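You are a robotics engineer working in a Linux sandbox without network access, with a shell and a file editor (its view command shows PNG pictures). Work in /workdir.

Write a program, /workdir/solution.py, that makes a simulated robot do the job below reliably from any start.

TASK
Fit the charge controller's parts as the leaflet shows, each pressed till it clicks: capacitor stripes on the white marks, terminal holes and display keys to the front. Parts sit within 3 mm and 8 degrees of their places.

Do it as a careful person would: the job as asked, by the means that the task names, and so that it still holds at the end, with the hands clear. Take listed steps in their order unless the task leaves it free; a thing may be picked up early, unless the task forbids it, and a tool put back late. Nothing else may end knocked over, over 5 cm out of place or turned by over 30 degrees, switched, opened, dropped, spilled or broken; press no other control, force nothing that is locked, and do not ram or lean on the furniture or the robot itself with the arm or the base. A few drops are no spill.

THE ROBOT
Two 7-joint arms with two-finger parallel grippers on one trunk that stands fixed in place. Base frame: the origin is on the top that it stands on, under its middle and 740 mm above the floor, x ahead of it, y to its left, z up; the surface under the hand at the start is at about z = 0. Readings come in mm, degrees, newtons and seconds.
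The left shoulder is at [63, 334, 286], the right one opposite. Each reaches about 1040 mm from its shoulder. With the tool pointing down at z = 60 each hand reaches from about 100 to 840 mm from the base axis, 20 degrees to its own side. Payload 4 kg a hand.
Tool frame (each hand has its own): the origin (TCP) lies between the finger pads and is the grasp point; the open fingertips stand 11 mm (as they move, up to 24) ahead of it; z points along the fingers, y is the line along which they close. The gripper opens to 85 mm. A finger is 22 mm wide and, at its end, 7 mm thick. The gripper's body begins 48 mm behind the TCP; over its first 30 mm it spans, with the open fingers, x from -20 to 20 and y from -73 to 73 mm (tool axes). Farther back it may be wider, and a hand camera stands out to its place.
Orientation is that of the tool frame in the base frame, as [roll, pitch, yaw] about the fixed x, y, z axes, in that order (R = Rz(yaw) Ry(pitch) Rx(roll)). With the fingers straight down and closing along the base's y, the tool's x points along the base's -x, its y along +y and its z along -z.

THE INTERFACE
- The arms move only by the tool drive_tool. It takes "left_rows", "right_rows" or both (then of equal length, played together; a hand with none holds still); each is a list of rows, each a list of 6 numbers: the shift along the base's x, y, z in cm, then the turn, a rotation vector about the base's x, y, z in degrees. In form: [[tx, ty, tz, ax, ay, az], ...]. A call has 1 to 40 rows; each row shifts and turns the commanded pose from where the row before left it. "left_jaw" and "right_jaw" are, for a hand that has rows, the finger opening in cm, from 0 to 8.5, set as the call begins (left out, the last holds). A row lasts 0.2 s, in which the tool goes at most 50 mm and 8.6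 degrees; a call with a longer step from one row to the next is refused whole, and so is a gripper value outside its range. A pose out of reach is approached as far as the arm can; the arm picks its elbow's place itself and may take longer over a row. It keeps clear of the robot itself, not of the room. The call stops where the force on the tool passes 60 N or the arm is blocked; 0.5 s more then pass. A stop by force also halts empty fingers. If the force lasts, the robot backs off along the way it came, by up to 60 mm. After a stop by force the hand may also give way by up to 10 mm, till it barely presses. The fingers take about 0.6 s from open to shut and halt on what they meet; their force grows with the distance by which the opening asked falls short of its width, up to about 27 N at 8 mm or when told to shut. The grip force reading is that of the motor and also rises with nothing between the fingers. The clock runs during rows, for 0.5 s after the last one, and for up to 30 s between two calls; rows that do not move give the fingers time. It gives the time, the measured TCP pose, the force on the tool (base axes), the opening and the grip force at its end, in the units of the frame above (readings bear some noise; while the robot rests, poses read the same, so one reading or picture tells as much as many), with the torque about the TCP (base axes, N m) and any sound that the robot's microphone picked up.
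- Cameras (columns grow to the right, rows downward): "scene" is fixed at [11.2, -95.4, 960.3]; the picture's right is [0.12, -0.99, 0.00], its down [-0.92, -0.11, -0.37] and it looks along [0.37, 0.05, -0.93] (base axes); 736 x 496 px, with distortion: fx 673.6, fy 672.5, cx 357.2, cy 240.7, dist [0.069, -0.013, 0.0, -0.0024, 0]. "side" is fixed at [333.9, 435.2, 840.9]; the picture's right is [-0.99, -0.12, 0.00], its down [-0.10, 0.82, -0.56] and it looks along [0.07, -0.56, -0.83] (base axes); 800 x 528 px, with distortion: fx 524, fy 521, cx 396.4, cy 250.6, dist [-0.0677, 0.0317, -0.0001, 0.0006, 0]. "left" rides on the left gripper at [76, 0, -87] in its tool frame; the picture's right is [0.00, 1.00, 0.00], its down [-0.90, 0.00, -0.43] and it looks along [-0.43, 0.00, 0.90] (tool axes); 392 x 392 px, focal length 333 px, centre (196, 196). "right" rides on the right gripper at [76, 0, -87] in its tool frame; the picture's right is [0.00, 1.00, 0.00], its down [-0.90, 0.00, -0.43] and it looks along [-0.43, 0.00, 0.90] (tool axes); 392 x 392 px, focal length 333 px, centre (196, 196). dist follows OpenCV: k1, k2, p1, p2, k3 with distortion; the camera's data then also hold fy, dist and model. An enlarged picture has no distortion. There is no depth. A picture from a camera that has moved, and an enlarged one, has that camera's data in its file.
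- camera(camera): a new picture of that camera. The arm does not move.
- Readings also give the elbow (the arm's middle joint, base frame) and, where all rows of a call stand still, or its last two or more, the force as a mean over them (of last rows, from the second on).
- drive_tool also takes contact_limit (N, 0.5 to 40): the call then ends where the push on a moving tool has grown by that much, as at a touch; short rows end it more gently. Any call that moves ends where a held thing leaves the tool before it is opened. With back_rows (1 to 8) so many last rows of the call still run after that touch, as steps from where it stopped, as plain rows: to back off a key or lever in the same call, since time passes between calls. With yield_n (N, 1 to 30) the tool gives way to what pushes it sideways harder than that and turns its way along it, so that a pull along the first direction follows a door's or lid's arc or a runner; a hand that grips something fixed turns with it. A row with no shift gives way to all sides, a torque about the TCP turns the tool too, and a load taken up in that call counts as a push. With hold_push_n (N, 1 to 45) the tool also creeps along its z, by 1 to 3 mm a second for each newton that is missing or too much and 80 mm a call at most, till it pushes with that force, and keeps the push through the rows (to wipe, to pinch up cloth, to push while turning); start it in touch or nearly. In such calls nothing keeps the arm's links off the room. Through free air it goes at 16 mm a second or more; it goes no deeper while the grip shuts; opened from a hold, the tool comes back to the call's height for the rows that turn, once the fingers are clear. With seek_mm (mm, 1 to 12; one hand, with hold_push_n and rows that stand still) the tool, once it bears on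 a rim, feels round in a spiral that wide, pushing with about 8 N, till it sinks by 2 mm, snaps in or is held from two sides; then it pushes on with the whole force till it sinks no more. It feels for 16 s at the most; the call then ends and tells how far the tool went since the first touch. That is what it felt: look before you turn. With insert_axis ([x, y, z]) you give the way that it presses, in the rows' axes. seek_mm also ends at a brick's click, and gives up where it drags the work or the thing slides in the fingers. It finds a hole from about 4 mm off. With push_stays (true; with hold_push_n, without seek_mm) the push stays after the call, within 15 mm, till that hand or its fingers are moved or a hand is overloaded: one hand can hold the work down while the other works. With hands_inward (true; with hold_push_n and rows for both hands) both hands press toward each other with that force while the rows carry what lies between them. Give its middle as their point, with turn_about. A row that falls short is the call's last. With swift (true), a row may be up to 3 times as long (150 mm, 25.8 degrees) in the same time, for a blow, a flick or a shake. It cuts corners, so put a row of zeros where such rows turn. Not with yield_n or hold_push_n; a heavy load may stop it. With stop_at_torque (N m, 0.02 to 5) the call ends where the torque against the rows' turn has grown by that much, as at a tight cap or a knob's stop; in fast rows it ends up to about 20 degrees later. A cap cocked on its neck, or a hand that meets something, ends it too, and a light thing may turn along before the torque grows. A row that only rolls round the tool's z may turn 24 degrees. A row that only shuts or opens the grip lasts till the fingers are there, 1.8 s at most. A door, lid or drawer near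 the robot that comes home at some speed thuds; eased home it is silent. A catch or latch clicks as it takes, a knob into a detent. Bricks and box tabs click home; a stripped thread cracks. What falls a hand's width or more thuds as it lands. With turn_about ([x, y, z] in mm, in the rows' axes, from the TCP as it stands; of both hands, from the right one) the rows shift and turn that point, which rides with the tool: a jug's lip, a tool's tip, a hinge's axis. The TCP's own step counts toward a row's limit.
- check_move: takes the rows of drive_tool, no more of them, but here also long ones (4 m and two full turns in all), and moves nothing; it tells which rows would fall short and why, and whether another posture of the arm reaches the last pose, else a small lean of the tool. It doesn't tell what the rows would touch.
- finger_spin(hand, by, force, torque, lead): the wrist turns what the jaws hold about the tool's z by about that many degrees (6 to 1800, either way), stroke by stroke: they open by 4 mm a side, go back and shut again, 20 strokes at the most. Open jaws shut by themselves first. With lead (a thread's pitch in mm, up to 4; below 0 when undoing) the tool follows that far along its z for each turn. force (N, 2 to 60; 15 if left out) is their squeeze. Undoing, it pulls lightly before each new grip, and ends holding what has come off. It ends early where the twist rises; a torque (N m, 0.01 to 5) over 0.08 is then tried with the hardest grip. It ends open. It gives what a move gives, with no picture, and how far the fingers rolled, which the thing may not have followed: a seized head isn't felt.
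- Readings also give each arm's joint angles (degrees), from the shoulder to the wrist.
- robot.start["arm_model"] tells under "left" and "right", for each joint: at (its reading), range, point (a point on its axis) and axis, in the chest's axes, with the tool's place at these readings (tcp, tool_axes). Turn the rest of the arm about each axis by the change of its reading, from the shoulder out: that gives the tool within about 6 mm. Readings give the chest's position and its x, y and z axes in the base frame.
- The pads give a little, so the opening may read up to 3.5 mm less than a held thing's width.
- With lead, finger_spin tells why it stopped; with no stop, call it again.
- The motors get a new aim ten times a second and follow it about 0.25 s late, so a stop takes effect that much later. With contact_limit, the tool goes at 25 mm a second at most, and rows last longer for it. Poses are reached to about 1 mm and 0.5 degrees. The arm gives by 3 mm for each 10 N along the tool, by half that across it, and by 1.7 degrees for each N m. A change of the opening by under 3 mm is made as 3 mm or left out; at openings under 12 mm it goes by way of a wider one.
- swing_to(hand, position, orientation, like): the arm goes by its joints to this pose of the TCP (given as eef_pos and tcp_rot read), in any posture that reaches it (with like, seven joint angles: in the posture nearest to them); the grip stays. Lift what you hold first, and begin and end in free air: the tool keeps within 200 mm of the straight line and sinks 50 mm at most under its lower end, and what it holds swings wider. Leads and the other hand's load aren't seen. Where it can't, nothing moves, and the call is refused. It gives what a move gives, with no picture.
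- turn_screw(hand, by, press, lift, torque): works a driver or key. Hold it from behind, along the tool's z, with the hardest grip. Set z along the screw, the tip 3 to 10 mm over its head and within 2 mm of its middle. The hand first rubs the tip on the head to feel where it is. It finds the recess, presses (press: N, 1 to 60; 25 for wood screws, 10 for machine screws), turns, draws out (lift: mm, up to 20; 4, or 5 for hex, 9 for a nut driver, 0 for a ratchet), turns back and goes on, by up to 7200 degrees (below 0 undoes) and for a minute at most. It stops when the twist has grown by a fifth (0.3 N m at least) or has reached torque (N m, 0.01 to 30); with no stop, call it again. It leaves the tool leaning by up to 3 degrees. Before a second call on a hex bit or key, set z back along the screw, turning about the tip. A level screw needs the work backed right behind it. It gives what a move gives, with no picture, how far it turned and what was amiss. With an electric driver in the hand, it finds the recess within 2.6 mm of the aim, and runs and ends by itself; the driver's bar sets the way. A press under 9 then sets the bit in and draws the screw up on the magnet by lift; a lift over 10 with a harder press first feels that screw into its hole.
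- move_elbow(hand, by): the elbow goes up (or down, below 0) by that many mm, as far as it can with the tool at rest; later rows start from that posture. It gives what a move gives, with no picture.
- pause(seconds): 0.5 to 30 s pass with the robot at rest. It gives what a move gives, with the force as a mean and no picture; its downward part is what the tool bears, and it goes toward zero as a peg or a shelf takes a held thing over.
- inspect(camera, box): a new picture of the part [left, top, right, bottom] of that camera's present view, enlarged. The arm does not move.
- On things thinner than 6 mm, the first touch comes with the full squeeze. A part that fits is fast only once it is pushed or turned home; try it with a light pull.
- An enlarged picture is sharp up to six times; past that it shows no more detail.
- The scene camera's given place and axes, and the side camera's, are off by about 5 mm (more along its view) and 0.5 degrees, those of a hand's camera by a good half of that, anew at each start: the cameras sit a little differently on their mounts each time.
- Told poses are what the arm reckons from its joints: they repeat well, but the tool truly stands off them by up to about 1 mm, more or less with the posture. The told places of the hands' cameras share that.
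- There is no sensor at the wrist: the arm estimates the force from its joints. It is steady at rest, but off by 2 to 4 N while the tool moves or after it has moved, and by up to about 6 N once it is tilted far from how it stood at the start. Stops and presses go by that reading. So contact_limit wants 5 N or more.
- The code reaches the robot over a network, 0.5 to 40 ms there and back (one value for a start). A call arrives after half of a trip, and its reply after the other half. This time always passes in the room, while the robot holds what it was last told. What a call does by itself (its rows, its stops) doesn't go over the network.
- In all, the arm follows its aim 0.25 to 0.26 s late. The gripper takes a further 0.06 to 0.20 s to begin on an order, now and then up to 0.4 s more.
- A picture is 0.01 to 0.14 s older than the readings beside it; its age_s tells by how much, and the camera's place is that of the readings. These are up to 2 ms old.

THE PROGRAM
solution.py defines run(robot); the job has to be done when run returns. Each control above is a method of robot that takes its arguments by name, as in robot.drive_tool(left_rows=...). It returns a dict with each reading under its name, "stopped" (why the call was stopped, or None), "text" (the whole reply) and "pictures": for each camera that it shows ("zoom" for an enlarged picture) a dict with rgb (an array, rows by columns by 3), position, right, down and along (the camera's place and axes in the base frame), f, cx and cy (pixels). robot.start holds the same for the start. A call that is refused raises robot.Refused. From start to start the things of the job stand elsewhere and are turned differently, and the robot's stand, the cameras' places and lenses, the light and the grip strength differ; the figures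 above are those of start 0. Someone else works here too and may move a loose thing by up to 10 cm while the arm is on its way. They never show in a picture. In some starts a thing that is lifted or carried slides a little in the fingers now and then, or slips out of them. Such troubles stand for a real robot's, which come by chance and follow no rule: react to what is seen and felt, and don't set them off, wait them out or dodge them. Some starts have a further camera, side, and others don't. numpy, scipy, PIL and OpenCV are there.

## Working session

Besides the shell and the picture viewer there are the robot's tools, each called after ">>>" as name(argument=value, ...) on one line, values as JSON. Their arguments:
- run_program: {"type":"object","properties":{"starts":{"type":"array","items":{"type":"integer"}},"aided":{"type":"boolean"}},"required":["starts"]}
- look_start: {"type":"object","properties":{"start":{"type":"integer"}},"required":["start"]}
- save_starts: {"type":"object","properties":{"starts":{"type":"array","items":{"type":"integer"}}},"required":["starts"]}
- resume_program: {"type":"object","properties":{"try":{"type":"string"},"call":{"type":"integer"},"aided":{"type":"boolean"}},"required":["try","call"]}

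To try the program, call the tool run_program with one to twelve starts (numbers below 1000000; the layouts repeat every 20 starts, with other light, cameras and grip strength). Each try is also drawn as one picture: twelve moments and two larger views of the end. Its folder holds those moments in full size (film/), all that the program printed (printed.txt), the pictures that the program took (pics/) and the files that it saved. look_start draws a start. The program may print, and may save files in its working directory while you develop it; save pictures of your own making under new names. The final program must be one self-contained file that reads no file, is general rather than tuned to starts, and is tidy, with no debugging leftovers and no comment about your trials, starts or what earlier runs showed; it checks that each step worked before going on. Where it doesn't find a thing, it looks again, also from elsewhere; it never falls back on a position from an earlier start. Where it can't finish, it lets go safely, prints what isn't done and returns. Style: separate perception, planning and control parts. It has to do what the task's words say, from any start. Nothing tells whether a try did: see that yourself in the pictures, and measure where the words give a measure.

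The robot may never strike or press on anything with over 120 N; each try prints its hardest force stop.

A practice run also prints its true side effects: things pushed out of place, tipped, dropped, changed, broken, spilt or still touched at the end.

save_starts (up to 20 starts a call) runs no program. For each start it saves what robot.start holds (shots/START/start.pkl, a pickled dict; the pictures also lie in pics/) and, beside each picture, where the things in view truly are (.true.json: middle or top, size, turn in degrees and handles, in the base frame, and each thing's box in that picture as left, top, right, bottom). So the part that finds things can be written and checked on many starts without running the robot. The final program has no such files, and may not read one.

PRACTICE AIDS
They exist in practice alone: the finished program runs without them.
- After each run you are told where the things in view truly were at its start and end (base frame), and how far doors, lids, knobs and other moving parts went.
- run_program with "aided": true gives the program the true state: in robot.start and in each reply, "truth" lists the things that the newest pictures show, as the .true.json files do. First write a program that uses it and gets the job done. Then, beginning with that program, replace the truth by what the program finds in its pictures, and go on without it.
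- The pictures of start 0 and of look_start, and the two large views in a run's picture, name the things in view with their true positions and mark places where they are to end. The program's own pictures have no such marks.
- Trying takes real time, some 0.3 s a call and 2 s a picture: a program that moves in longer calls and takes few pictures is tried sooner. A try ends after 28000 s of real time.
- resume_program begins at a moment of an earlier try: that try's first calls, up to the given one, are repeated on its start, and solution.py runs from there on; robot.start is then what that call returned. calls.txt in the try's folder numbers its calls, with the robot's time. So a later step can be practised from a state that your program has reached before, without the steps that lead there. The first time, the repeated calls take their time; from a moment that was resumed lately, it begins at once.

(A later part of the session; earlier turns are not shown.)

```bash
cd /workdir && ls && wc -l src/*.py && cat src/00_head.py src/10_geometry.py src/20_models.py
```

```text
V.pkl
an1.py
ba.py
ba2.py
dbg.py
dev.py
ds.py
e1.py
e2.py
e3.py
ed.py
exlib.py
exp1.py
exp2.py
exp3.py
exp4.py
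keep_013.py
log.txt
mock.py
pics
poses016.pkl
runs
shots
sm.py
solution.py
src
start0
t1.py
t10.py
t11.py
t12.py
t13.py
t14.py
t15.py
t16.py
t17.py
t18.py
t19.py
t2.py
t20.py
t21.py
t22.py
t23.py
t3.py
t4.py
t5.py
t6.py
t7.py
t8.py
t9.py
tr.py
tr2.py
u1.py
u10.py
u11.py
u2.py
u3.py
u4.py
u5.py
u6.py
u7.py
u8.py
u9.py
   17 src/00_head.py
  262 src/10_geometry.py
  203 src/20_models.py
   58 src/30_perception.py
  140 src/31_edges.py
   64 src/32_search.py
   23 src/33_calib.py
   43 src/33_ground.py
  163 src/33_loose.py
  141 src/34_bench.py
   74 src/40_plan.py
   74 src/41_kin.py
  291 src/42_grasp.py
  145 src/50_arm.py
  299 src/60_job.py
 1997 total
"""Fits the parts of a charge controller onto its board, in the leaflet's order.

The file has five parts: geometry, the models of the things, perception,
planning and control. Lengths are in mm, angles in degrees, forces in N.
A pose is a 4 x 4 matrix that maps a thing's own frame into the base frame.
"""
from contextlib import suppress
from dataclasses import dataclass, replace
from functools import lru_cache
from itertools import islice, product

import cv2
import numpy as np
from scipy.ndimage import gaussian_filter1d
from scipy.optimize import least_squares
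from scipy.spatial.transform import Rotation


# ==========================================================================
# Geometry
# ==========================================================================

UP = np.array([0.0, 0.0, 1.0])


def shift(x=0.0, y=0.0, z=0.0):
    pose = np.eye(4)
    pose[:3, 3] = x, y, z
    return pose


def turn(x=0.0, y=0.0, z=0.0):
    """The pose that turns by the rotation vector (x, y, z)."""
    pose = np.eye(4)
    pose[:3, :3] = cv2.Rodrigues(np.radians([x, y, z], dtype=float))[0]
    return pose


def nudge(step):
    """The pose for six numbers: a shift and a rotation vector."""
    return shift(*step[:3]) @ turn(*step[3:])


def inverse(pose):
    back = np.eye(4)
    back[:3, :3] = pose[:3, :3].T
    back[:3, 3] = -pose[:3, :3].T @ pose[:3, 3]
    return back


def carry(pose, points):
    return np.asarray(points, float) @ pose[:3, :3].T + pose[:3, 3]


def rotation_vector(matrix):
    return Rotation.from_matrix(matrix[:3, :3]).as_rotvec(degrees=True)


def offset(start, end):
    """The six numbers that nudge `start` into `end`, in the axes of `start`."""
    between = inverse(start) @ end
    return np.r_[between[:3, 3], rotation_vector(between)]


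def dot(a, b):
    return np.einsum("...i,...i->...", a, b)


def length(vectors):
    return np.sqrt(dot(vectors, vectors))


def unit(vectors):
    return vectors / np.maximum(length(vectors), 1e-9)[..., None]


def heading(pose):
    """The direction of the pose's x axis, seen from above."""
    return float(np.degrees(np.arctan2(pose[1, 0], pose[0, 0])))


def lean(pose):
    """The angle between the pose's z axis and the vertical."""
    return float(np.degrees(np.arccos(np.clip(pose[2, 2], -1, 1))))


def wrapped(angle, period=360.0):
    return (angle + period / 2) % period - period / 2


def lattice(xs, ys, zs, spacing):
    axes = [np.linspace(low, high, int((high - low) / spacing) + 2) for low, high in (xs, ys, zs)]
    return np.array(np.meshgrid(*axes)).reshape(3, -1).T


@dataclass
class Solid:
    """A box, or a cylinder round its z axis. A very thin one is a print; a stroke is a print's outline alone."""
    pose: np.ndarray
    half: np.ndarray
    colour: tuple
    round: bool = False
    bevel: float = 0.0
    weight: float = 1.0
    stroke: bool = False

    def corners(self):
        """Points whose hull is the solid."""
        angles = np.radians(np.arange(0, 360, 22.5) if self.round else (45, 135, 225, 315))
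        rim = np.c_[np.cos(angles), np.sin(angles)] * (1.0 if self.round else 2 ** 0.5)
        return carry(self.pose, [self.half * (x, y, z) for x, y in rim for z in (-1, 1)])


PRINT = 0.02


def box(middle, size, colour, bevel=0.0, weight=1.0, turned=(0, 0, 0)):
    return Solid(shift(*middle) @ turn(*turned), np.array(size) / 2, colour, False, bevel, weight)


def block(x, y, bottom, top, width, depth, colour, bevel=0.0, weight=1.0):
    return box((x, y, (bottom + top) / 2), (width, depth, top - bottom), colour, bevel, weight)


def post(x, y, bottom, top, diameter, colour, bevel=0.0, weight=1.0):
    half = np.array([diameter, diameter, top - bottom]) / 2
    return Solid(shift(x, y, (bottom + top) / 2), half, colour, True, bevel, weight)


def patch(x, y, z, width, depth, colour, weight=1.0):
    return block(x, y, z, z + PRINT, width, depth, colour, 0.0, weight)


def spot(x, y, z, diameter, colour, weight=1.0):
    return post(x, y, z, z + PRINT, diameter, colour, 0.0, weight)


def stroke(solid):
    solid.stroke = True
    return solid


def beneath(solid):
    return replace(solid, pose=turn(x=180) @ solid.pose)


def edge_samples(solid, spacing):
    """Points on a solid's edges: rows of point, tangent and the two faces' normals."""
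    core = np.maximum(solid.half - solid.bevel, 0.0)
    flat = solid.half[2] < PRINT
    ends = (1,) if flat else (1, -1)
    axes, rows = np.eye(3), []

    def along(half):
        count = max(int(round(2 * half / spacing)), 1)
        return ((np.arange(count) + 0.5) / count * 2 - 1)[:, None] * max(half - 0.3, 0.0)

    if solid.round:
        count = int(max(2 * np.pi * solid.half[0] / spacing, min(6 * solid.half[0], 12)))
        angle = (np.arange(count) + 0.5) * 2 * np.pi / count
        radial = np.c_[np.cos(angle), np.sin(angle), np.zeros(count)]
        for end in ends:
            rows.append((radial * core[0] + end * core[2] * UP, np.cross(UP, radial), end * UP, radial))
        if solid.half[2] > 1:
            for sense in (1, -1):
                rows.append((along(core[2]) * UP, sense * UP, np.zeros(3), np.zeros(3)))
    else:
        for run, first, second in ((0, 2, 1), (1, 2, 0), (2, 0, 1)):
            if run == 2 and solid.half[2] < 1:
                continue
            for one in (ends if first == 2 else (1, -1)):
                for other in (1, -1):
                    corner = one * core[first] * axes[first] + other * core[second] * axes[second]
                    rows.append((corner + along(core[run]) * axes[run], axes[run],
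                                 one * axes[first], other * axes[second]))
    samples = np.concatenate([np.stack(np.broadcast_arrays(*row), axis=1) for row in rows])
    samples = samples @ solid.pose[:3, :3].T
    samples[:, 0] += solid.pose[:3, 3]
    return samples


class Shape:
    """A rigid thing made of solids."""

    def __init__(self, solids, spacing=1.0):
        self.solids = solids
        self.poses = np.array([s.pose for s in solids])
        self.halves = np.array([s.half for s in solids])
        self.rounds = np.array([s.round for s in solids])
        self.bevels = np.array([s.bevel for s in solids])
        self.strokes = np.array([s.stroke for s in solids])
        self.colours = np.array([s.colour for s in solids], float)
        self.hulls = [s.corners() for s in solids if s.half[2] > PRINT]
        self.corners = np.concatenate(self.hulls)
        edged = [i for i, s in enumerate(solids) if s.weight > 0]
        samples = [edge_samples(solids[i], spacing) for i in edged]
        self.edges = np.concatenate(samples + [np.zeros((0, 4, 3))])
        self.owners = np.repeat(edged, [len(s) for s in samples]).astype(int)
        self.weights = np.array([s.weight for s in solids])[self.owners]

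    def outline(self, eye):
        """The edges that face an eye, all in the shape's frame.

        Gives points, tangents, the samples' numbers, and which of them lie
        between two faces in view.
        """
        point, tangent, first, second = np.moveaxis(self.edges, 1, 0)
        sight = unit(eye - point)
        across = unit(np.cross(tangent, sight))
        flank = ~first.any(axis=1)
        faces = (dot(first, sight) > 0.02).astype(int) + (dot(second, sight) > 0.02)
        flat = self.halves[self.owners, 2] < PRINT
        bevel = self.bevels[self.owners]
        outward = np.where(flat[:, None], second, first + second)
        away = across * np.where(flank | (dot(across, outward) > 0), 1, -1)[:, None]
        reach = np.where(flank, self.halves[self.owners, 0], bevel)
        bulge = np.where((faces == 2)[:, None], unit(first + second), away)
        seen = np.where(flat, dot(first, sight) > 0.15, flank | (faces > 0))
        index = np.flatnonzero(seen)
        crease = (faces == 2) & ~flat
        return (point + bulge * reach[:, None])[index], tangent[index], index, crease[index]


class Scene:
    """Shapes at their poses, to cast rays at."""

    def __init__(self, placed):
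        filled = ~np.concatenate([shape.strokes for shape, _ in placed])
        self.poses = np.concatenate([pose @ shape.poses for shape, pose in placed])[filled]
        self.halves, self.rounds, self.bevels, self.colours = (
            np.concatenate([getattr(shape, name) for shape, _ in placed])[filled]
            for name in ("halves", "rounds", "bevels", "colours"))
        self.things = np.repeat(np.arange(len(placed)), [len(shape.solids) for shape, _ in placed])[filled]

    def cast(self, eyes, rays, shrink=0.0):
        """For each ray: the distance to the first hit, the solid's number (or -1), the normal."""
        eyes = np.broadcast_to(eyes, rays.shape)
        middles = self.poses[:, :3, 3]
        ahead = rays @ middles.T - dot(eyes, rays)[:, None]
        apart = dot(middles, middles) - 2 * eyes @ middles.T + dot(eyes, eyes)[:, None]
        ray, solid = np.nonzero(apart - ahead ** 2 < dot(self.halves, self.halves) + 0.01)
        axes = self.poses[solid, :3, :3]
        origin = np.einsum("nij,ni->nj", axes, eyes[ray] - middles[solid])
        way = np.einsum("nij,ni->nj", axes, rays[ray])
        way[np.abs(way) < 1e-9] = 1e-9
        half = np.maximum(self.halves[solid] - shrink * self.bevels[solid, None], PRINT / 2)
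        slack = half / np.abs(way)
        enter, leave = -origin / way - slack, -origin / way + slack
        curved = self.rounds[solid]
        a, b = dot(way[curved, :2], way[curved, :2]), dot(origin[curved, :2], way[curved, :2])
        room = b ** 2 - a * (dot(origin[curved, :2], origin[curved, :2]) - half[curved, 0] ** 2)
        width = np.where(room > 0, np.sqrt(np.abs(room)), -1.0) / a
        enter[curved, :2], leave[curved, :2] = (-b / a - width)[:, None], (-b / a + width)[:, None]
        depth = enter.max(axis=1)
        hits = np.flatnonzero((depth < leave.min(axis=1)) & (depth > 0))
        hits = hits[np.argsort(-depth[hits])]
        face = enter[hits].argmax(axis=1)
        normal = -np.sign(way[hits]) * np.eye(3)[face]
        side = curved[hits] & (face < 2)
        normal[side] = unit((origin[hits] + depth[hits, None] * way[hits])[side] * (1, 1, 0))
        distance, number, normals = np.full(len(rays), np.inf), np.full(len(rays), -1), np.zeros(rays.shape)
        distance[ray[hits]], number[ray[hits]] = depth[hits], solid[hits]
        normals[ray[hits]] = np.einsum("nij,nj->ni", axes[hits], normal)
        return distance, number, normals

    def buries(self, shape, pose):
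        """Whether a shape at that pose would lie largely within these, or under the table."""
        points = carry(pose, (shape.corners + shape.corners.mean(axis=0)) / 2)
        local = np.einsum("sij,psi->psj", self.poses[:, :3, :3], points[:, None] - self.poses[:, :3, 3])
        inside = (np.abs(local) < self.halves).all(axis=2) & ~(self.rounds & (length(local[..., :2]) > self.halves[:, 0]))
        return (inside.any(axis=1) | (points[:, 2] < 0)).mean() > 0.3

    def paint(self, eyes, rays):
        """The colour that each ray meets, roughly shaded, and the shape's number (or -1)."""
        _, number, normal = self.cast(eyes, rays, shrink=0.25)
        colour = self.colours[number] * (0.62 + 0.38 * normal[:, 2:])
        colour[number < 0] = TABLE
        return colour, np.where(number < 0, -1, self.things[number])


# ==========================================================================
# Models. The board's and the trays' frames have x to the right, y to the
# back and z up, with the origin in the top face. A part's frame has the same
# axes when it is fitted, with the origin under the middle of its body.
# ==========================================================================

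TABLE, FOAM, STEEL = (32, 78, 75), (160, 160, 157), (150, 155, 150)
LACQUER, WHITE, GOLD, BLACK = (48, 120, 80), (200, 202, 198), (175, 155, 80), (38, 38, 37)
RED, YELLOW, ORANGE = (180, 48, 42), (198, 166, 30), (202, 112, 42)
GREEN, GREY, BLUE, NAVY = (76, 152, 76), (124, 129, 129), (54, 92, 155), (45, 54, 98)
COPPER, SCREEN, SHADE = (170, 116, 42), (142, 161, 106), (85, 88, 88)

BOARD_HEIGHT = 30.0
TRAY_HEIGHT = 12.0


def board_solids():
    solids = [block(-1, 0, -4, -PRINT, 196, 120, LACQUER, weight=0.3)]
    for side in (1, -1):
        solids += [block(-1 + side * 97.5, 0, -30, 11, 7, 127, STEEL, 0.5, 0.0),
                   block(-1 + side * 107, 0, -30, -27, 40, 127, STEEL, 0.5, 0.0)]
    for x, y, width, depth in ((27, 40, 25.8, 19.8), (69, 40, 25.8, 19.8), (-71, 0, 30.7, 14.7),
                               (-29, 0, 30.7, 14.7), (13, 0, 27.7, 15.8), (65, 0, 45.7, 29.8)):
        solids.append(stroke(patch(x, y, 0, width, depth, WHITE)))
    solids.append(stroke(spot(60, -42, 0, 15.9, WHITE)))
    for x in (-77, -46, -15):
        solids.append(stroke(spot(x, 40, 0, 19.5, WHITE)))
        for angle in range(-45, 46, 15):
            middle = carry(shift(x, 40, 0.06) @ turn(z=angle), (-7.3, 0, 0))
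            solids.append(box(middle, (10.6, 3.6, PRINT), WHITE, weight=0.0, turned=(0, 0, angle)))
    holes = [(x + d, 40) for x in (-77, -46, -15) for d in (-5, 5)]
    holes += [(x + d, 0) for x in (-71, -29) for d in (-11, 5, 11)]
    holes += [(5, 0), (21, 0), (56.2, -42), (63.8, -42)]
    for x, y in holes:
        solids += [stroke(spot(x, y, 0.09, 4.25, GOLD)), spot(x, y, 0.09, 5.2, GOLD, 0.0), spot(x, y, 0.12, 3.15, BLACK, 0.0)]
    for x, colour in ((-79, GREEN), (-52, GREY), (-25, BLUE)):
        solids += [block(x, -42, 0, 10, 23, 13, colour, 0.5, 0.3),
                   patch(x, -42, 10, 17.2, 6.8, tuple(0.45 * np.array(colour)), 0.0)]
    for x, colour in ((7, RED), (35, YELLOW)):
        solids += [patch(x, -42, 0, 25.8, 20, colour), block(x, -42, 0, 10, 23, 9, BLACK, 0.5, 0.3)]
    solids.append(block(65, 0, 0, 8, 24, 5.8, BLACK, 0.4, 0.3))
    solids += [post(65 + x, y, 0, 8, 4, WHITE, 0.0, 0.3) for x in (-18, 18) for y in (-10.5, 10.5)]
    solids += [block(84, -42, 0, 7, 12, 12, STEEL, 0.3, 0.3), post(84, -42, 7, 19.5, 6, STEEL, 0.7, 0.0)]
    for x in (27, 69):
        solids += [block(x, 40, 0, 10, 10, 4.5, BLACK, 0.3, 0.3), block(x, 40, 10, 16, 10, 2.5, STEEL, 0.5, 0.0)]
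    return solids


def pins(places, length=4.0):
    return [post(x, 0, -length, 0, 1.8, STEEL, 0.4, 0.8) for x in places]


def fuse_solids(colour):
    blades = [block(x, 0, -6, 0, 5, 1.2, STEEL, 0.3, 0.3) for x in (-4.6, 4.6)]
    return [block(0, 0, 0, 13, 19, 5, colour, 0.5), patch(0, 0, 13, 6, 3.5, tuple(0.6 * np.array(colour)), 0.0)] + blades


def terminal_solids(colour):
    solids = [block(0, 0, 0, 13.6, 20, 13, colour, 0.6), block(0, 0, -7, 0, 16.6, 6.2, colour, 0.5, 0.3)]
    for x in (-5, 5):
        solids += [post(x, 1.2, 13.6, 14.0, 4.8, STEEL, 0.0, 0.3),
                   box((x, -6.5, 6), (6, 6, PRINT), BLACK, turned=(90, 0, 0))]
    return solids


def relay_solids():
    return [block(0, 0, 0, 22, 29, 12.7, ORANGE, 0.6), patch(-10.5, 0, 22, 5, 9, BLACK)] + pins((-11, 5, 11))


def capacitor_solids():
    solids = [post(0, 0, 0, 30, 18, NAVY, 1.0), spot(0, 0, 30, 13.8, WHITE)]
    for angle in (-24, 0, 24):
        middle = carry(turn(z=angle), (-7.75, 0, 15.1))
        solids.append(box(middle, (2.6, 3.7, 29.9), WHITE, 0.2, 1.0, (0, 0, angle)))
    return solids + pins((-5, 5))


def buzzer_solids():
    return [post(0, 0, 0, 10, 14, BLACK, 0.5), spot(0, 0, 10, 3, GOLD, 2.0)] + pins((-3.8, 3.8))


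def knob_solids():
    return [post(0, 0, 0, 14.6, 16.6, STEEL, 0.8, 0.3), spot(0, 0, 15, 14.8, STEEL), beneath(spot(0, 0, 0, 7.5, SHADE))]


def heat_sink_solids():
    fins = [block(3.8 * i, 0, 0, 26, 1.3, 18, BLACK) for i in range(-3, 4)]
    return fins + [block(0, 0, 0, 26, 16, 9, BLACK), block(0, 0, 0, 26, 23, 2, BLACK), beneath(patch(0, 0, 0, 10.8, 5.3, (2, 2, 2)))]


def choke_solids():
    solids = [block(0, 0, 0, 3, 26, 14, BLACK, 0.4)]
    for angle in range(0, 360, 20):
        ring = shift(z=16) @ turn(y=angle) @ shift(x=8.7)
        solids.append(Solid(ring, np.array([4.4, 4.4, 2.3]), COPPER, True, 0.0, 0.15))
    return solids + pins((-8, 8))


def display_solids():
    solids = [block(0, 0, 0, 1.6, 44, 28, BLUE), block(0, 3.5, 1.6, 9, 40, 19, BLACK, 0.4),
              patch(0, 3.5, 9, 36.4, 15.4, SCREEN), block(0, 0, -6, 0, 18, 1.5, BLACK, 0.0, 0.0)]
    return solids + [post(x, -10, 1.6, 5.5, 4.5, WHITE) for x in (-12, 0, 12)]


BOARD = Shape(board_solids(), spacing=1.5)


@dataclass(eq=False)
class Kind:
    """A kind of part.

    size: of its body, where fingers can grip it. lead: how far it travels into
    its seat. tips: the fingertips' height over the body's underside when it
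    stands. period: the smallest turn after which it fits again. stiff: its seat
    grips it all the way in.
    """
    name: str
    shape: Shape
    size: tuple
    lead: float
    tips: float
    period: float
    stiff: bool = False

    @property
    def round(self):
        return self.shape.solids[0].round

    def middle(self, pose):
        return carry(pose, (0, 0, self.size[2] / 2))

    def turns(self, pose):
        """The poses that are as good as this one."""
        return [pose @ turn(z=angle) for angle in np.arange(0, 360, self.period)]


RED_FUSE = Kind("red fuse", Shape(fuse_solids(RED), 0.7), (19, 5, 13), 6, 2.5, 180, stiff=True)
YELLOW_FUSE = Kind("yellow fuse", Shape(fuse_solids(YELLOW), 0.7), (19, 5, 13), 6, 2.5, 180, stiff=True)
BUZZER = Kind("buzzer", Shape(buzzer_solids(), 0.7), (14, 14, 10), 4, 2, 180)
DISPLAY = Kind("display module", Shape(display_solids()), (40, 19, 9), 6, 3.5, 360, stiff=True)
GREEN_BLOCK = Kind("green terminal block", Shape(terminal_solids(GREEN)), (20, 13, 14), 7, 3, 360)
GREY_BLOCK = Kind("grey terminal block", Shape(terminal_solids(GREY)), (20, 13, 14), 7, 3, 360)
BLUE_BLOCK = Kind("blue terminal block", Shape(terminal_solids(BLUE)), (20, 13, 14), 7, 3, 360)
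KNOB = Kind("menu knob", Shape(knob_solids(), 0.7), (17, 17, 15), 9, 3, 180)
RELAY = Kind("relay", Shape(relay_solids()), (29, 12.7, 22), 4, 5, 360)
CHOKE = Kind("ring choke", Shape(choke_solids()), (26, 9, 29), 4, 6, 180)
HEAT_SINK = Kind("heat sink", Shape(heat_sink_solids(), 1.5), (24, 18, 26), 16, 11, 180)
CAPACITOR = Kind("capacitor", Shape(capacitor_solids()), (18, 18, 30), 4, 10, 360)

# The leaflet's steps in their order: each part with its seat on the board.
LEAFLET = (
    (RED_FUSE, (7, -42, 10)), (YELLOW_FUSE, (35, -42, 10)),
    (BUZZER, (60, -42, 0)),
    (DISPLAY, (65, 0, 8)),
    (GREEN_BLOCK, (-79, -42, 10)), (GREY_BLOCK, (-52, -42, 10)), (BLUE_BLOCK, (-25, -42, 10)),
    (KNOB, (84, -42, 10.4)),
    (RELAY, (-71, 0, 0)), (RELAY, (-29, 0, 0)),
    (CHOKE, (13, 0, 0)),
    (HEAT_SINK, (27, 40, 0)), (HEAT_SINK, (69, 40, 0)),
    (CAPACITOR, (-77, 40, 0)), (CAPACITOR, (-46, 40, 0)), (CAPACITOR, (-15, 40, 0)),
)

# The kit's two trays: each part with its slot and the way it is packed.
PACKING = (
    ((CAPACITOR, -50, 55, 0), (CAPACITOR, 0, 55, 180),
     (RELAY, -50, 0, 0), (GREY_BLOCK, 0, 0, 0), (RELAY, 50, 0, 180),
     (BLUE_BLOCK, -50, -55, 0), (YELLOW_FUSE, 0, -55, 0), (GREEN_BLOCK, 50, -55, 180)),
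    ((CAPACITOR, -50, 55, 0), (HEAT_SINK, 0, 55, 0), (HEAT_SINK, 50, 55, 0),
     (CHOKE, -50, 0, 0), (DISPLAY, 50, 0, 0),
     (BUZZER, -50, -55, 0), (RED_FUSE, 0, -55, 0), (KNOB, 50, -55, 0)),
)


def tray_shape(packing):
    """A foam tray with a slot for each part's pins."""
    solids = [block(0, 0, -TRAY_HEIGHT, 0, 148, 148, FOAM, 1.5, 0.4)]
    for kind, x, y, _ in packing:
        feet = kind.shape.corners[kind.shape.corners[:, 2] < -1]
        if len(feet):
            solids.append(patch(x, y, 0, *np.ptp(feet[:, :2], axis=0) * (1, 1.1) + (1.2, 0.6), BLACK))
    return Shape(solids, spacing=1.5)


CAMERA_MOUNT = shift(76, 0, -87) @ turn(y=-25.45) @ turn(z=90)


def fingertip(opening):
    """How far the fingertips stand ahead of the TCP."""
    link = 57.15
    return 24.3 - link + np.sqrt(link ** 2 - (opening / 2 - 5.7) ** 2)


def gripper_shape(opening):
    """The fingers in the tool's frame."""
    tip, solids = fingertip(opening), []
    for side in (1, -1):
        solids += [block(0, side * (opening / 2 + 0.6), tip - 37.5, tip - 3, 22, 1.6, BLACK, weight=0.0),
                   block(0, side * (opening / 2 + 4.2), tip - 37.5, tip - 3, 22, 5.6, (100, 102, 102), weight=0.0),
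                   block(0, side * (opening / 2 + 10.5), tip - 37.5, tip - 6, 18, 7, BLACK, weight=0.0),
                   block(0, side * (opening / 2 + 21), -70, tip - 34, 39, 39, BLACK, weight=0.0)]
    return Shape(solids)
```

```bash
cd /workdir && cat src/30_perception.py src/31_edges.py
```

```text
# ==========================================================================
# Perception
# ==========================================================================

class View:
    """A picture with its camera's pose and lens."""

    def __init__(self, picture, correction=np.eye(4)):
        self.rgb = np.asarray(picture["rgb"], np.float32)
        axes = np.array([picture["right"], picture["down"], picture["along"]], float).T
        self.told = shift(*picture["position"])
        self.told[:3, :3] = Rotation.from_matrix(axes).as_matrix()
        self.pose = self.told @ correction
        self.focal = np.array([picture["f"], picture.get("fy", picture["f"])], float)
        self.centre = np.array([picture["cx"], picture["cy"]], float) - 0.5
        self.dist = np.array(picture.get("dist", np.zeros(5)), float)
        self.size = np.array(self.rgb.shape[1::-1])

    @property
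    def eye(self):
        return self.pose[:3, 3]

    @property
    def tool(self):
        """For a hand's camera: the tool's pose as the picture was taken."""
        return self.told @ inverse(CAMERA_MOUNT)

    def scale(self, pose):
        """Pixels to the mm at a pose."""
        return self.focal[0] / np.linalg.norm(pose[:3, 3] - self.eye)

    def project(self, points):
        local = (np.asarray(points, float) - self.eye) @ self.pose[:3, :3]
        flat = local[..., :2] / np.maximum(local[..., 2:], 1.0)
        if self.dist.any():
            k1, k2, p1, p2, k3 = self.dist
            x, y = np.moveaxis(flat, -1, 0)
            r2 = np.minimum(x * x + y * y, 1.0)
            gain = 1 + r2 * (k1 + r2 * (k2 + r2 * k3))
            flat = np.stack([x * gain + 2 * p1 * x * y + p2 * (r2 + 2 * x * x),
                             y * gain + p1 * (r2 + 2 * y * y) + 2 * p2 * x * y], axis=-1)
        return flat * self.focal + self.centre

    def rays(self, pixels):
        flat = (np.asarray(pixels, float) - self.centre) / self.focal
        if self.dist.any():
            flat = cv2.undistortPoints(flat.reshape(-1, 1, 2), np.eye(3), self.dist).reshape(flat.shape)
        return unit(np.concatenate([flat, np.ones_like(flat[..., :1])], axis=-1)) @ self.pose[:3, :3].T

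    def inside(self, pixels, margin=0.0):
        return ((pixels >= margin) & (pixels <= self.size - 1 - margin)).all(axis=-1)

    def sample(self, pixels):
        """The colours at a two-dimensional array of pixels."""
        return cv2.remap(self.rgb, pixels.astype(np.float32), None, cv2.INTER_LINEAR,
                         borderMode=cv2.BORDER_REPLICATE)


OPPONENT = np.array([[0.29, 0.29, 0.29], [0.71, -0.71, 0.0], [0.41, 0.41, -0.82]]).T


class Outline:
    """The edges of a shape that a picture should show, with the change of colour across each."""

    def __init__(self, view, shape, pose, scene):
        points, tangents, index, crease = shape.outline(carry(inverse(pose), view.eye))
        world = carry(pose, points)
        keep = np.flatnonzero(view.inside(view.project(world), 4))
        depth = np.linalg.norm(world[keep] - view.eye, axis=1)
        keep = keep[scene.cast(view.eye, unit(world[keep] - view.eye), shrink=0.5)[0] > depth - 0.5]
        self.view, self.scale = view, view.scale(pose)
        self.points, self.pixels = points[keep], view.project(world[keep])
        self.runs = unit(view.project(carry(pose, self.points + 0.1 * tangents[keep])) - self.pixels)
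        self.normals = self.runs[:, ::-1] * (1, -1)

        gap = max(0.3 * self.scale, 0.6)
        sides = np.concatenate([self.pixels - gap * self.normals, self.pixels + gap * self.normals])
        colours, things = scene.paint(view.eye, view.rays(sides))
        before, behind = np.split(colours, 2)
        border = np.not_equal(*np.split(things, 2))
        owners = shape.owners[index[keep]]
        own = shape.colours[owners]
        self.strokes = shape.strokes[owners]
        alone = np.minimum(length(before - own), length(behind - own)) > 40
        line = 0.5 * (own - LACQUER) * (alone | (shape.halves[owners, 0] < 3))[:, None]
        contrast = np.where(self.strokes[:, None], line, behind - before) @ OPPONENT
        strength = length(contrast)
        shiny = (own == STEEL).all(axis=1)
        self.sense = unit(contrast) * ((length(contrast * (0.4, 1, 1)) > 22) & ~shiny)[:, None]
        self.faint = np.clip(0.15 * strength, 4, 10)
        notable = np.clip(strength / 25 + shiny, border * (before + behind).min(axis=1) / 500, 1)
        self.expected = shape.weights[index[keep]] * np.where(crease[keep], 0.3, 1.0) * notable

    def response(self, slopes):
        """How strongly the slopes of colour (points, trials, channels) speak for each edge."""
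        size = length(slopes)
        agree = np.maximum(dot(slopes, self.sense[:, None]), 0)
        return np.where(self.sense.any(axis=1)[:, None], agree ** 2 / np.maximum(size, 1e-3), size)

    def trace(self, reach):
        """Finds each edge in the picture, within `reach` mm of where it should be."""
        self.found, self.weights = self.pixels, self.expected
        if not len(self.points):
            return self
        width = max(reach * self.scale, 1.5)
        step = max(0.5, width / 24)
        sharp, soft = max(0.7, step) / step, max(0.3 * self.scale, 0.7, step) / step
        margin = int(2.5 * soft) + 1
        steps = np.arange(-int(width / step) - margin - 1, int(width / step) + margin + 2) * step
        line = self.pixels[:, None] + steps[:, None] * self.normals[:, None]
        profile = sum(self.view.sample(line + s * 0.3 * self.scale * self.runs[:, None]) for s in (-1, 0, 1))
        profile = (profile - profile.mean(axis=1, keepdims=True)) / 3 @ OPPONENT
        slopes = np.where(self.strokes[:, None, None], -3 * soft ** 2 * gaussian_filter1d(profile, soft, 1, order=2),
                          2.5 * sharp * gaussian_filter1d(profile, sharp, 1, order=1))
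        score, steps = self.response(slopes[:, margin:-margin]), steps[margin:-margin]
        peak = (score[:, 1:-1] >= score[:, :-2]) & (score[:, 1:-1] > score[:, 2:])
        rating = peak * score[:, 1:-1] * np.exp(-0.5 * (steps[1:-1] / width) ** 2)
        best, row = rating.argmax(axis=1) + 1, np.arange(len(score))
        low, top, high = (score[row, best + d] for d in (-1, 0, 1))
        fine = np.clip(0.5 * (low - high) / np.minimum(low - 2 * top + high, -1e-6), -0.5, 0.5)
        self.found = self.pixels + (steps[best] + fine * step)[:, None] * self.normals
        self.weights = self.expected * rating.any(axis=1) * np.clip((top - 1.5) / self.faint, 0, 1)
        return self

    def misses(self, pose):
        """How far, in pixels, each point lies off its traced edge with the shape at that pose."""
        return dot(self.view.project(carry(pose, self.points)) - self.found, self.normals)

    def rate(self, poses, blur):
        """For each of many poses near its own: the weight of the outline that falls on fitting edges."""
        if not len(self.points):
            return np.zeros(len(poses))
        sigma = max(blur * self.scale, 0.7)
        smooth = cv2.GaussianBlur((self.view.rgb @ OPPONENT).astype(np.float32), (0, 0), sigma)
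        world = np.einsum("kij,nj->nki", poses[:, :3, :3], self.points) + poses[:, :3, 3]
        pixels = self.view.project(world).astype(np.float32)
        right, down = (cv2.remap(cv2.Sobel(smooth, -1, *order, scale=2.5 * sigma / 8), pixels, None, cv2.INTER_LINEAR)
                       for order in ((1, 0), (0, 1)))
        across, along = (right * way[:, :1, None] + down * way[:, 1:, None] for way in (self.normals, self.runs))
        response = np.maximum(self.response(across) - length(along), 0)
        return self.expected @ (response / (response + self.faint[:, None]))


def trials(pose, *ranges, axes=np.eye(4)):
    """A pose, varied by all combinations of the values given for three shifts and three turns in those axes."""
    steps = np.array(np.meshgrid(*ranges), float).reshape(6, -1).T.reshape(-1, 2, 3) @ axes[:3, :3].T
    poses = np.tile(pose, (len(steps), 1, 1))
    poses[:, :3, :3] = Rotation.from_rotvec(steps[:, 1], degrees=True).as_matrix() @ pose[:3, :3]
    poses[:, :3, 3] += steps[:, 0]
    return poses


def span(reach, step):
    return np.arange(-round(reach / step), round(reach / step) + 1) * step


def best_trial(views, shape, pose, poses, others, blur=0.4):
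    """Of many poses near `pose`, the one at which the shape's outline best falls on the pictures' edges."""
    scene = Scene([(shape, pose), *others])
    return poses[sum(Outline(view, shape, pose, scene).rate(poses, blur) for view in views).argmax()]


@dataclass
class Fit:
    """A fitted pose; how much of the expected outline bears it out, and how much was in view."""
    pose: np.ndarray
    support: float
    extent: float
    outlines: list


def fit_pose(views, shape, guess, spread, others=(), reaches=(1.0, 0.5), axes=np.eye(4)):
    """Moves a shape from `guess` till its edges lie on those of the pictures.

    `spread` is how far it may go (three shifts and three turns in those
    axes); `others` are the shapes round it, with their poses.
    """
    pose, into_axes = guess, np.kron(np.eye(2), axes[:3, :3].T @ guess[:3, :3])
    stiffness = into_axes.T @ np.diag(1 / np.maximum(spread, 1e-3) ** 2) @ into_axes
    for reach in reaches:
        scene = Scene([(shape, pose), *others])
        outlines = [Outline(view, shape, pose, scene).trace(reach) for view in views]
        for cut in (1.2, 0.8, 0.6):
            matrix, pull = stiffness.copy(), stiffness @ offset(pose, guess)
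            for outline in outlines:
                miss = outline.misses(pose)
                slopes = np.stack([outline.misses(pose @ nudge(0.01 * e)) - miss for e in np.eye(6)], 1) / 0.01
                trust = np.maximum(1 - (miss / max(cut * reach * outline.scale, 1.2)) ** 2, 0) ** 2
                weight = outline.weights * trust / max(1.0, 0.25 * outline.scale) ** 2
                matrix += slopes.T @ (weight[:, None] * slopes)
                pull -= slopes.T @ (weight * miss)
            pose = pose @ nudge(np.linalg.solve(matrix, pull))
    extent = sum(outline.expected.sum() for outline in outlines)
    borne = sum(outline.weights[np.abs(outline.misses(pose)) < max(0.35 * outline.scale, 0.8)].sum()
                for outline in outlines)
    return Fit(pose, borne / max(extent, 1e-6), extent, outlines)
```

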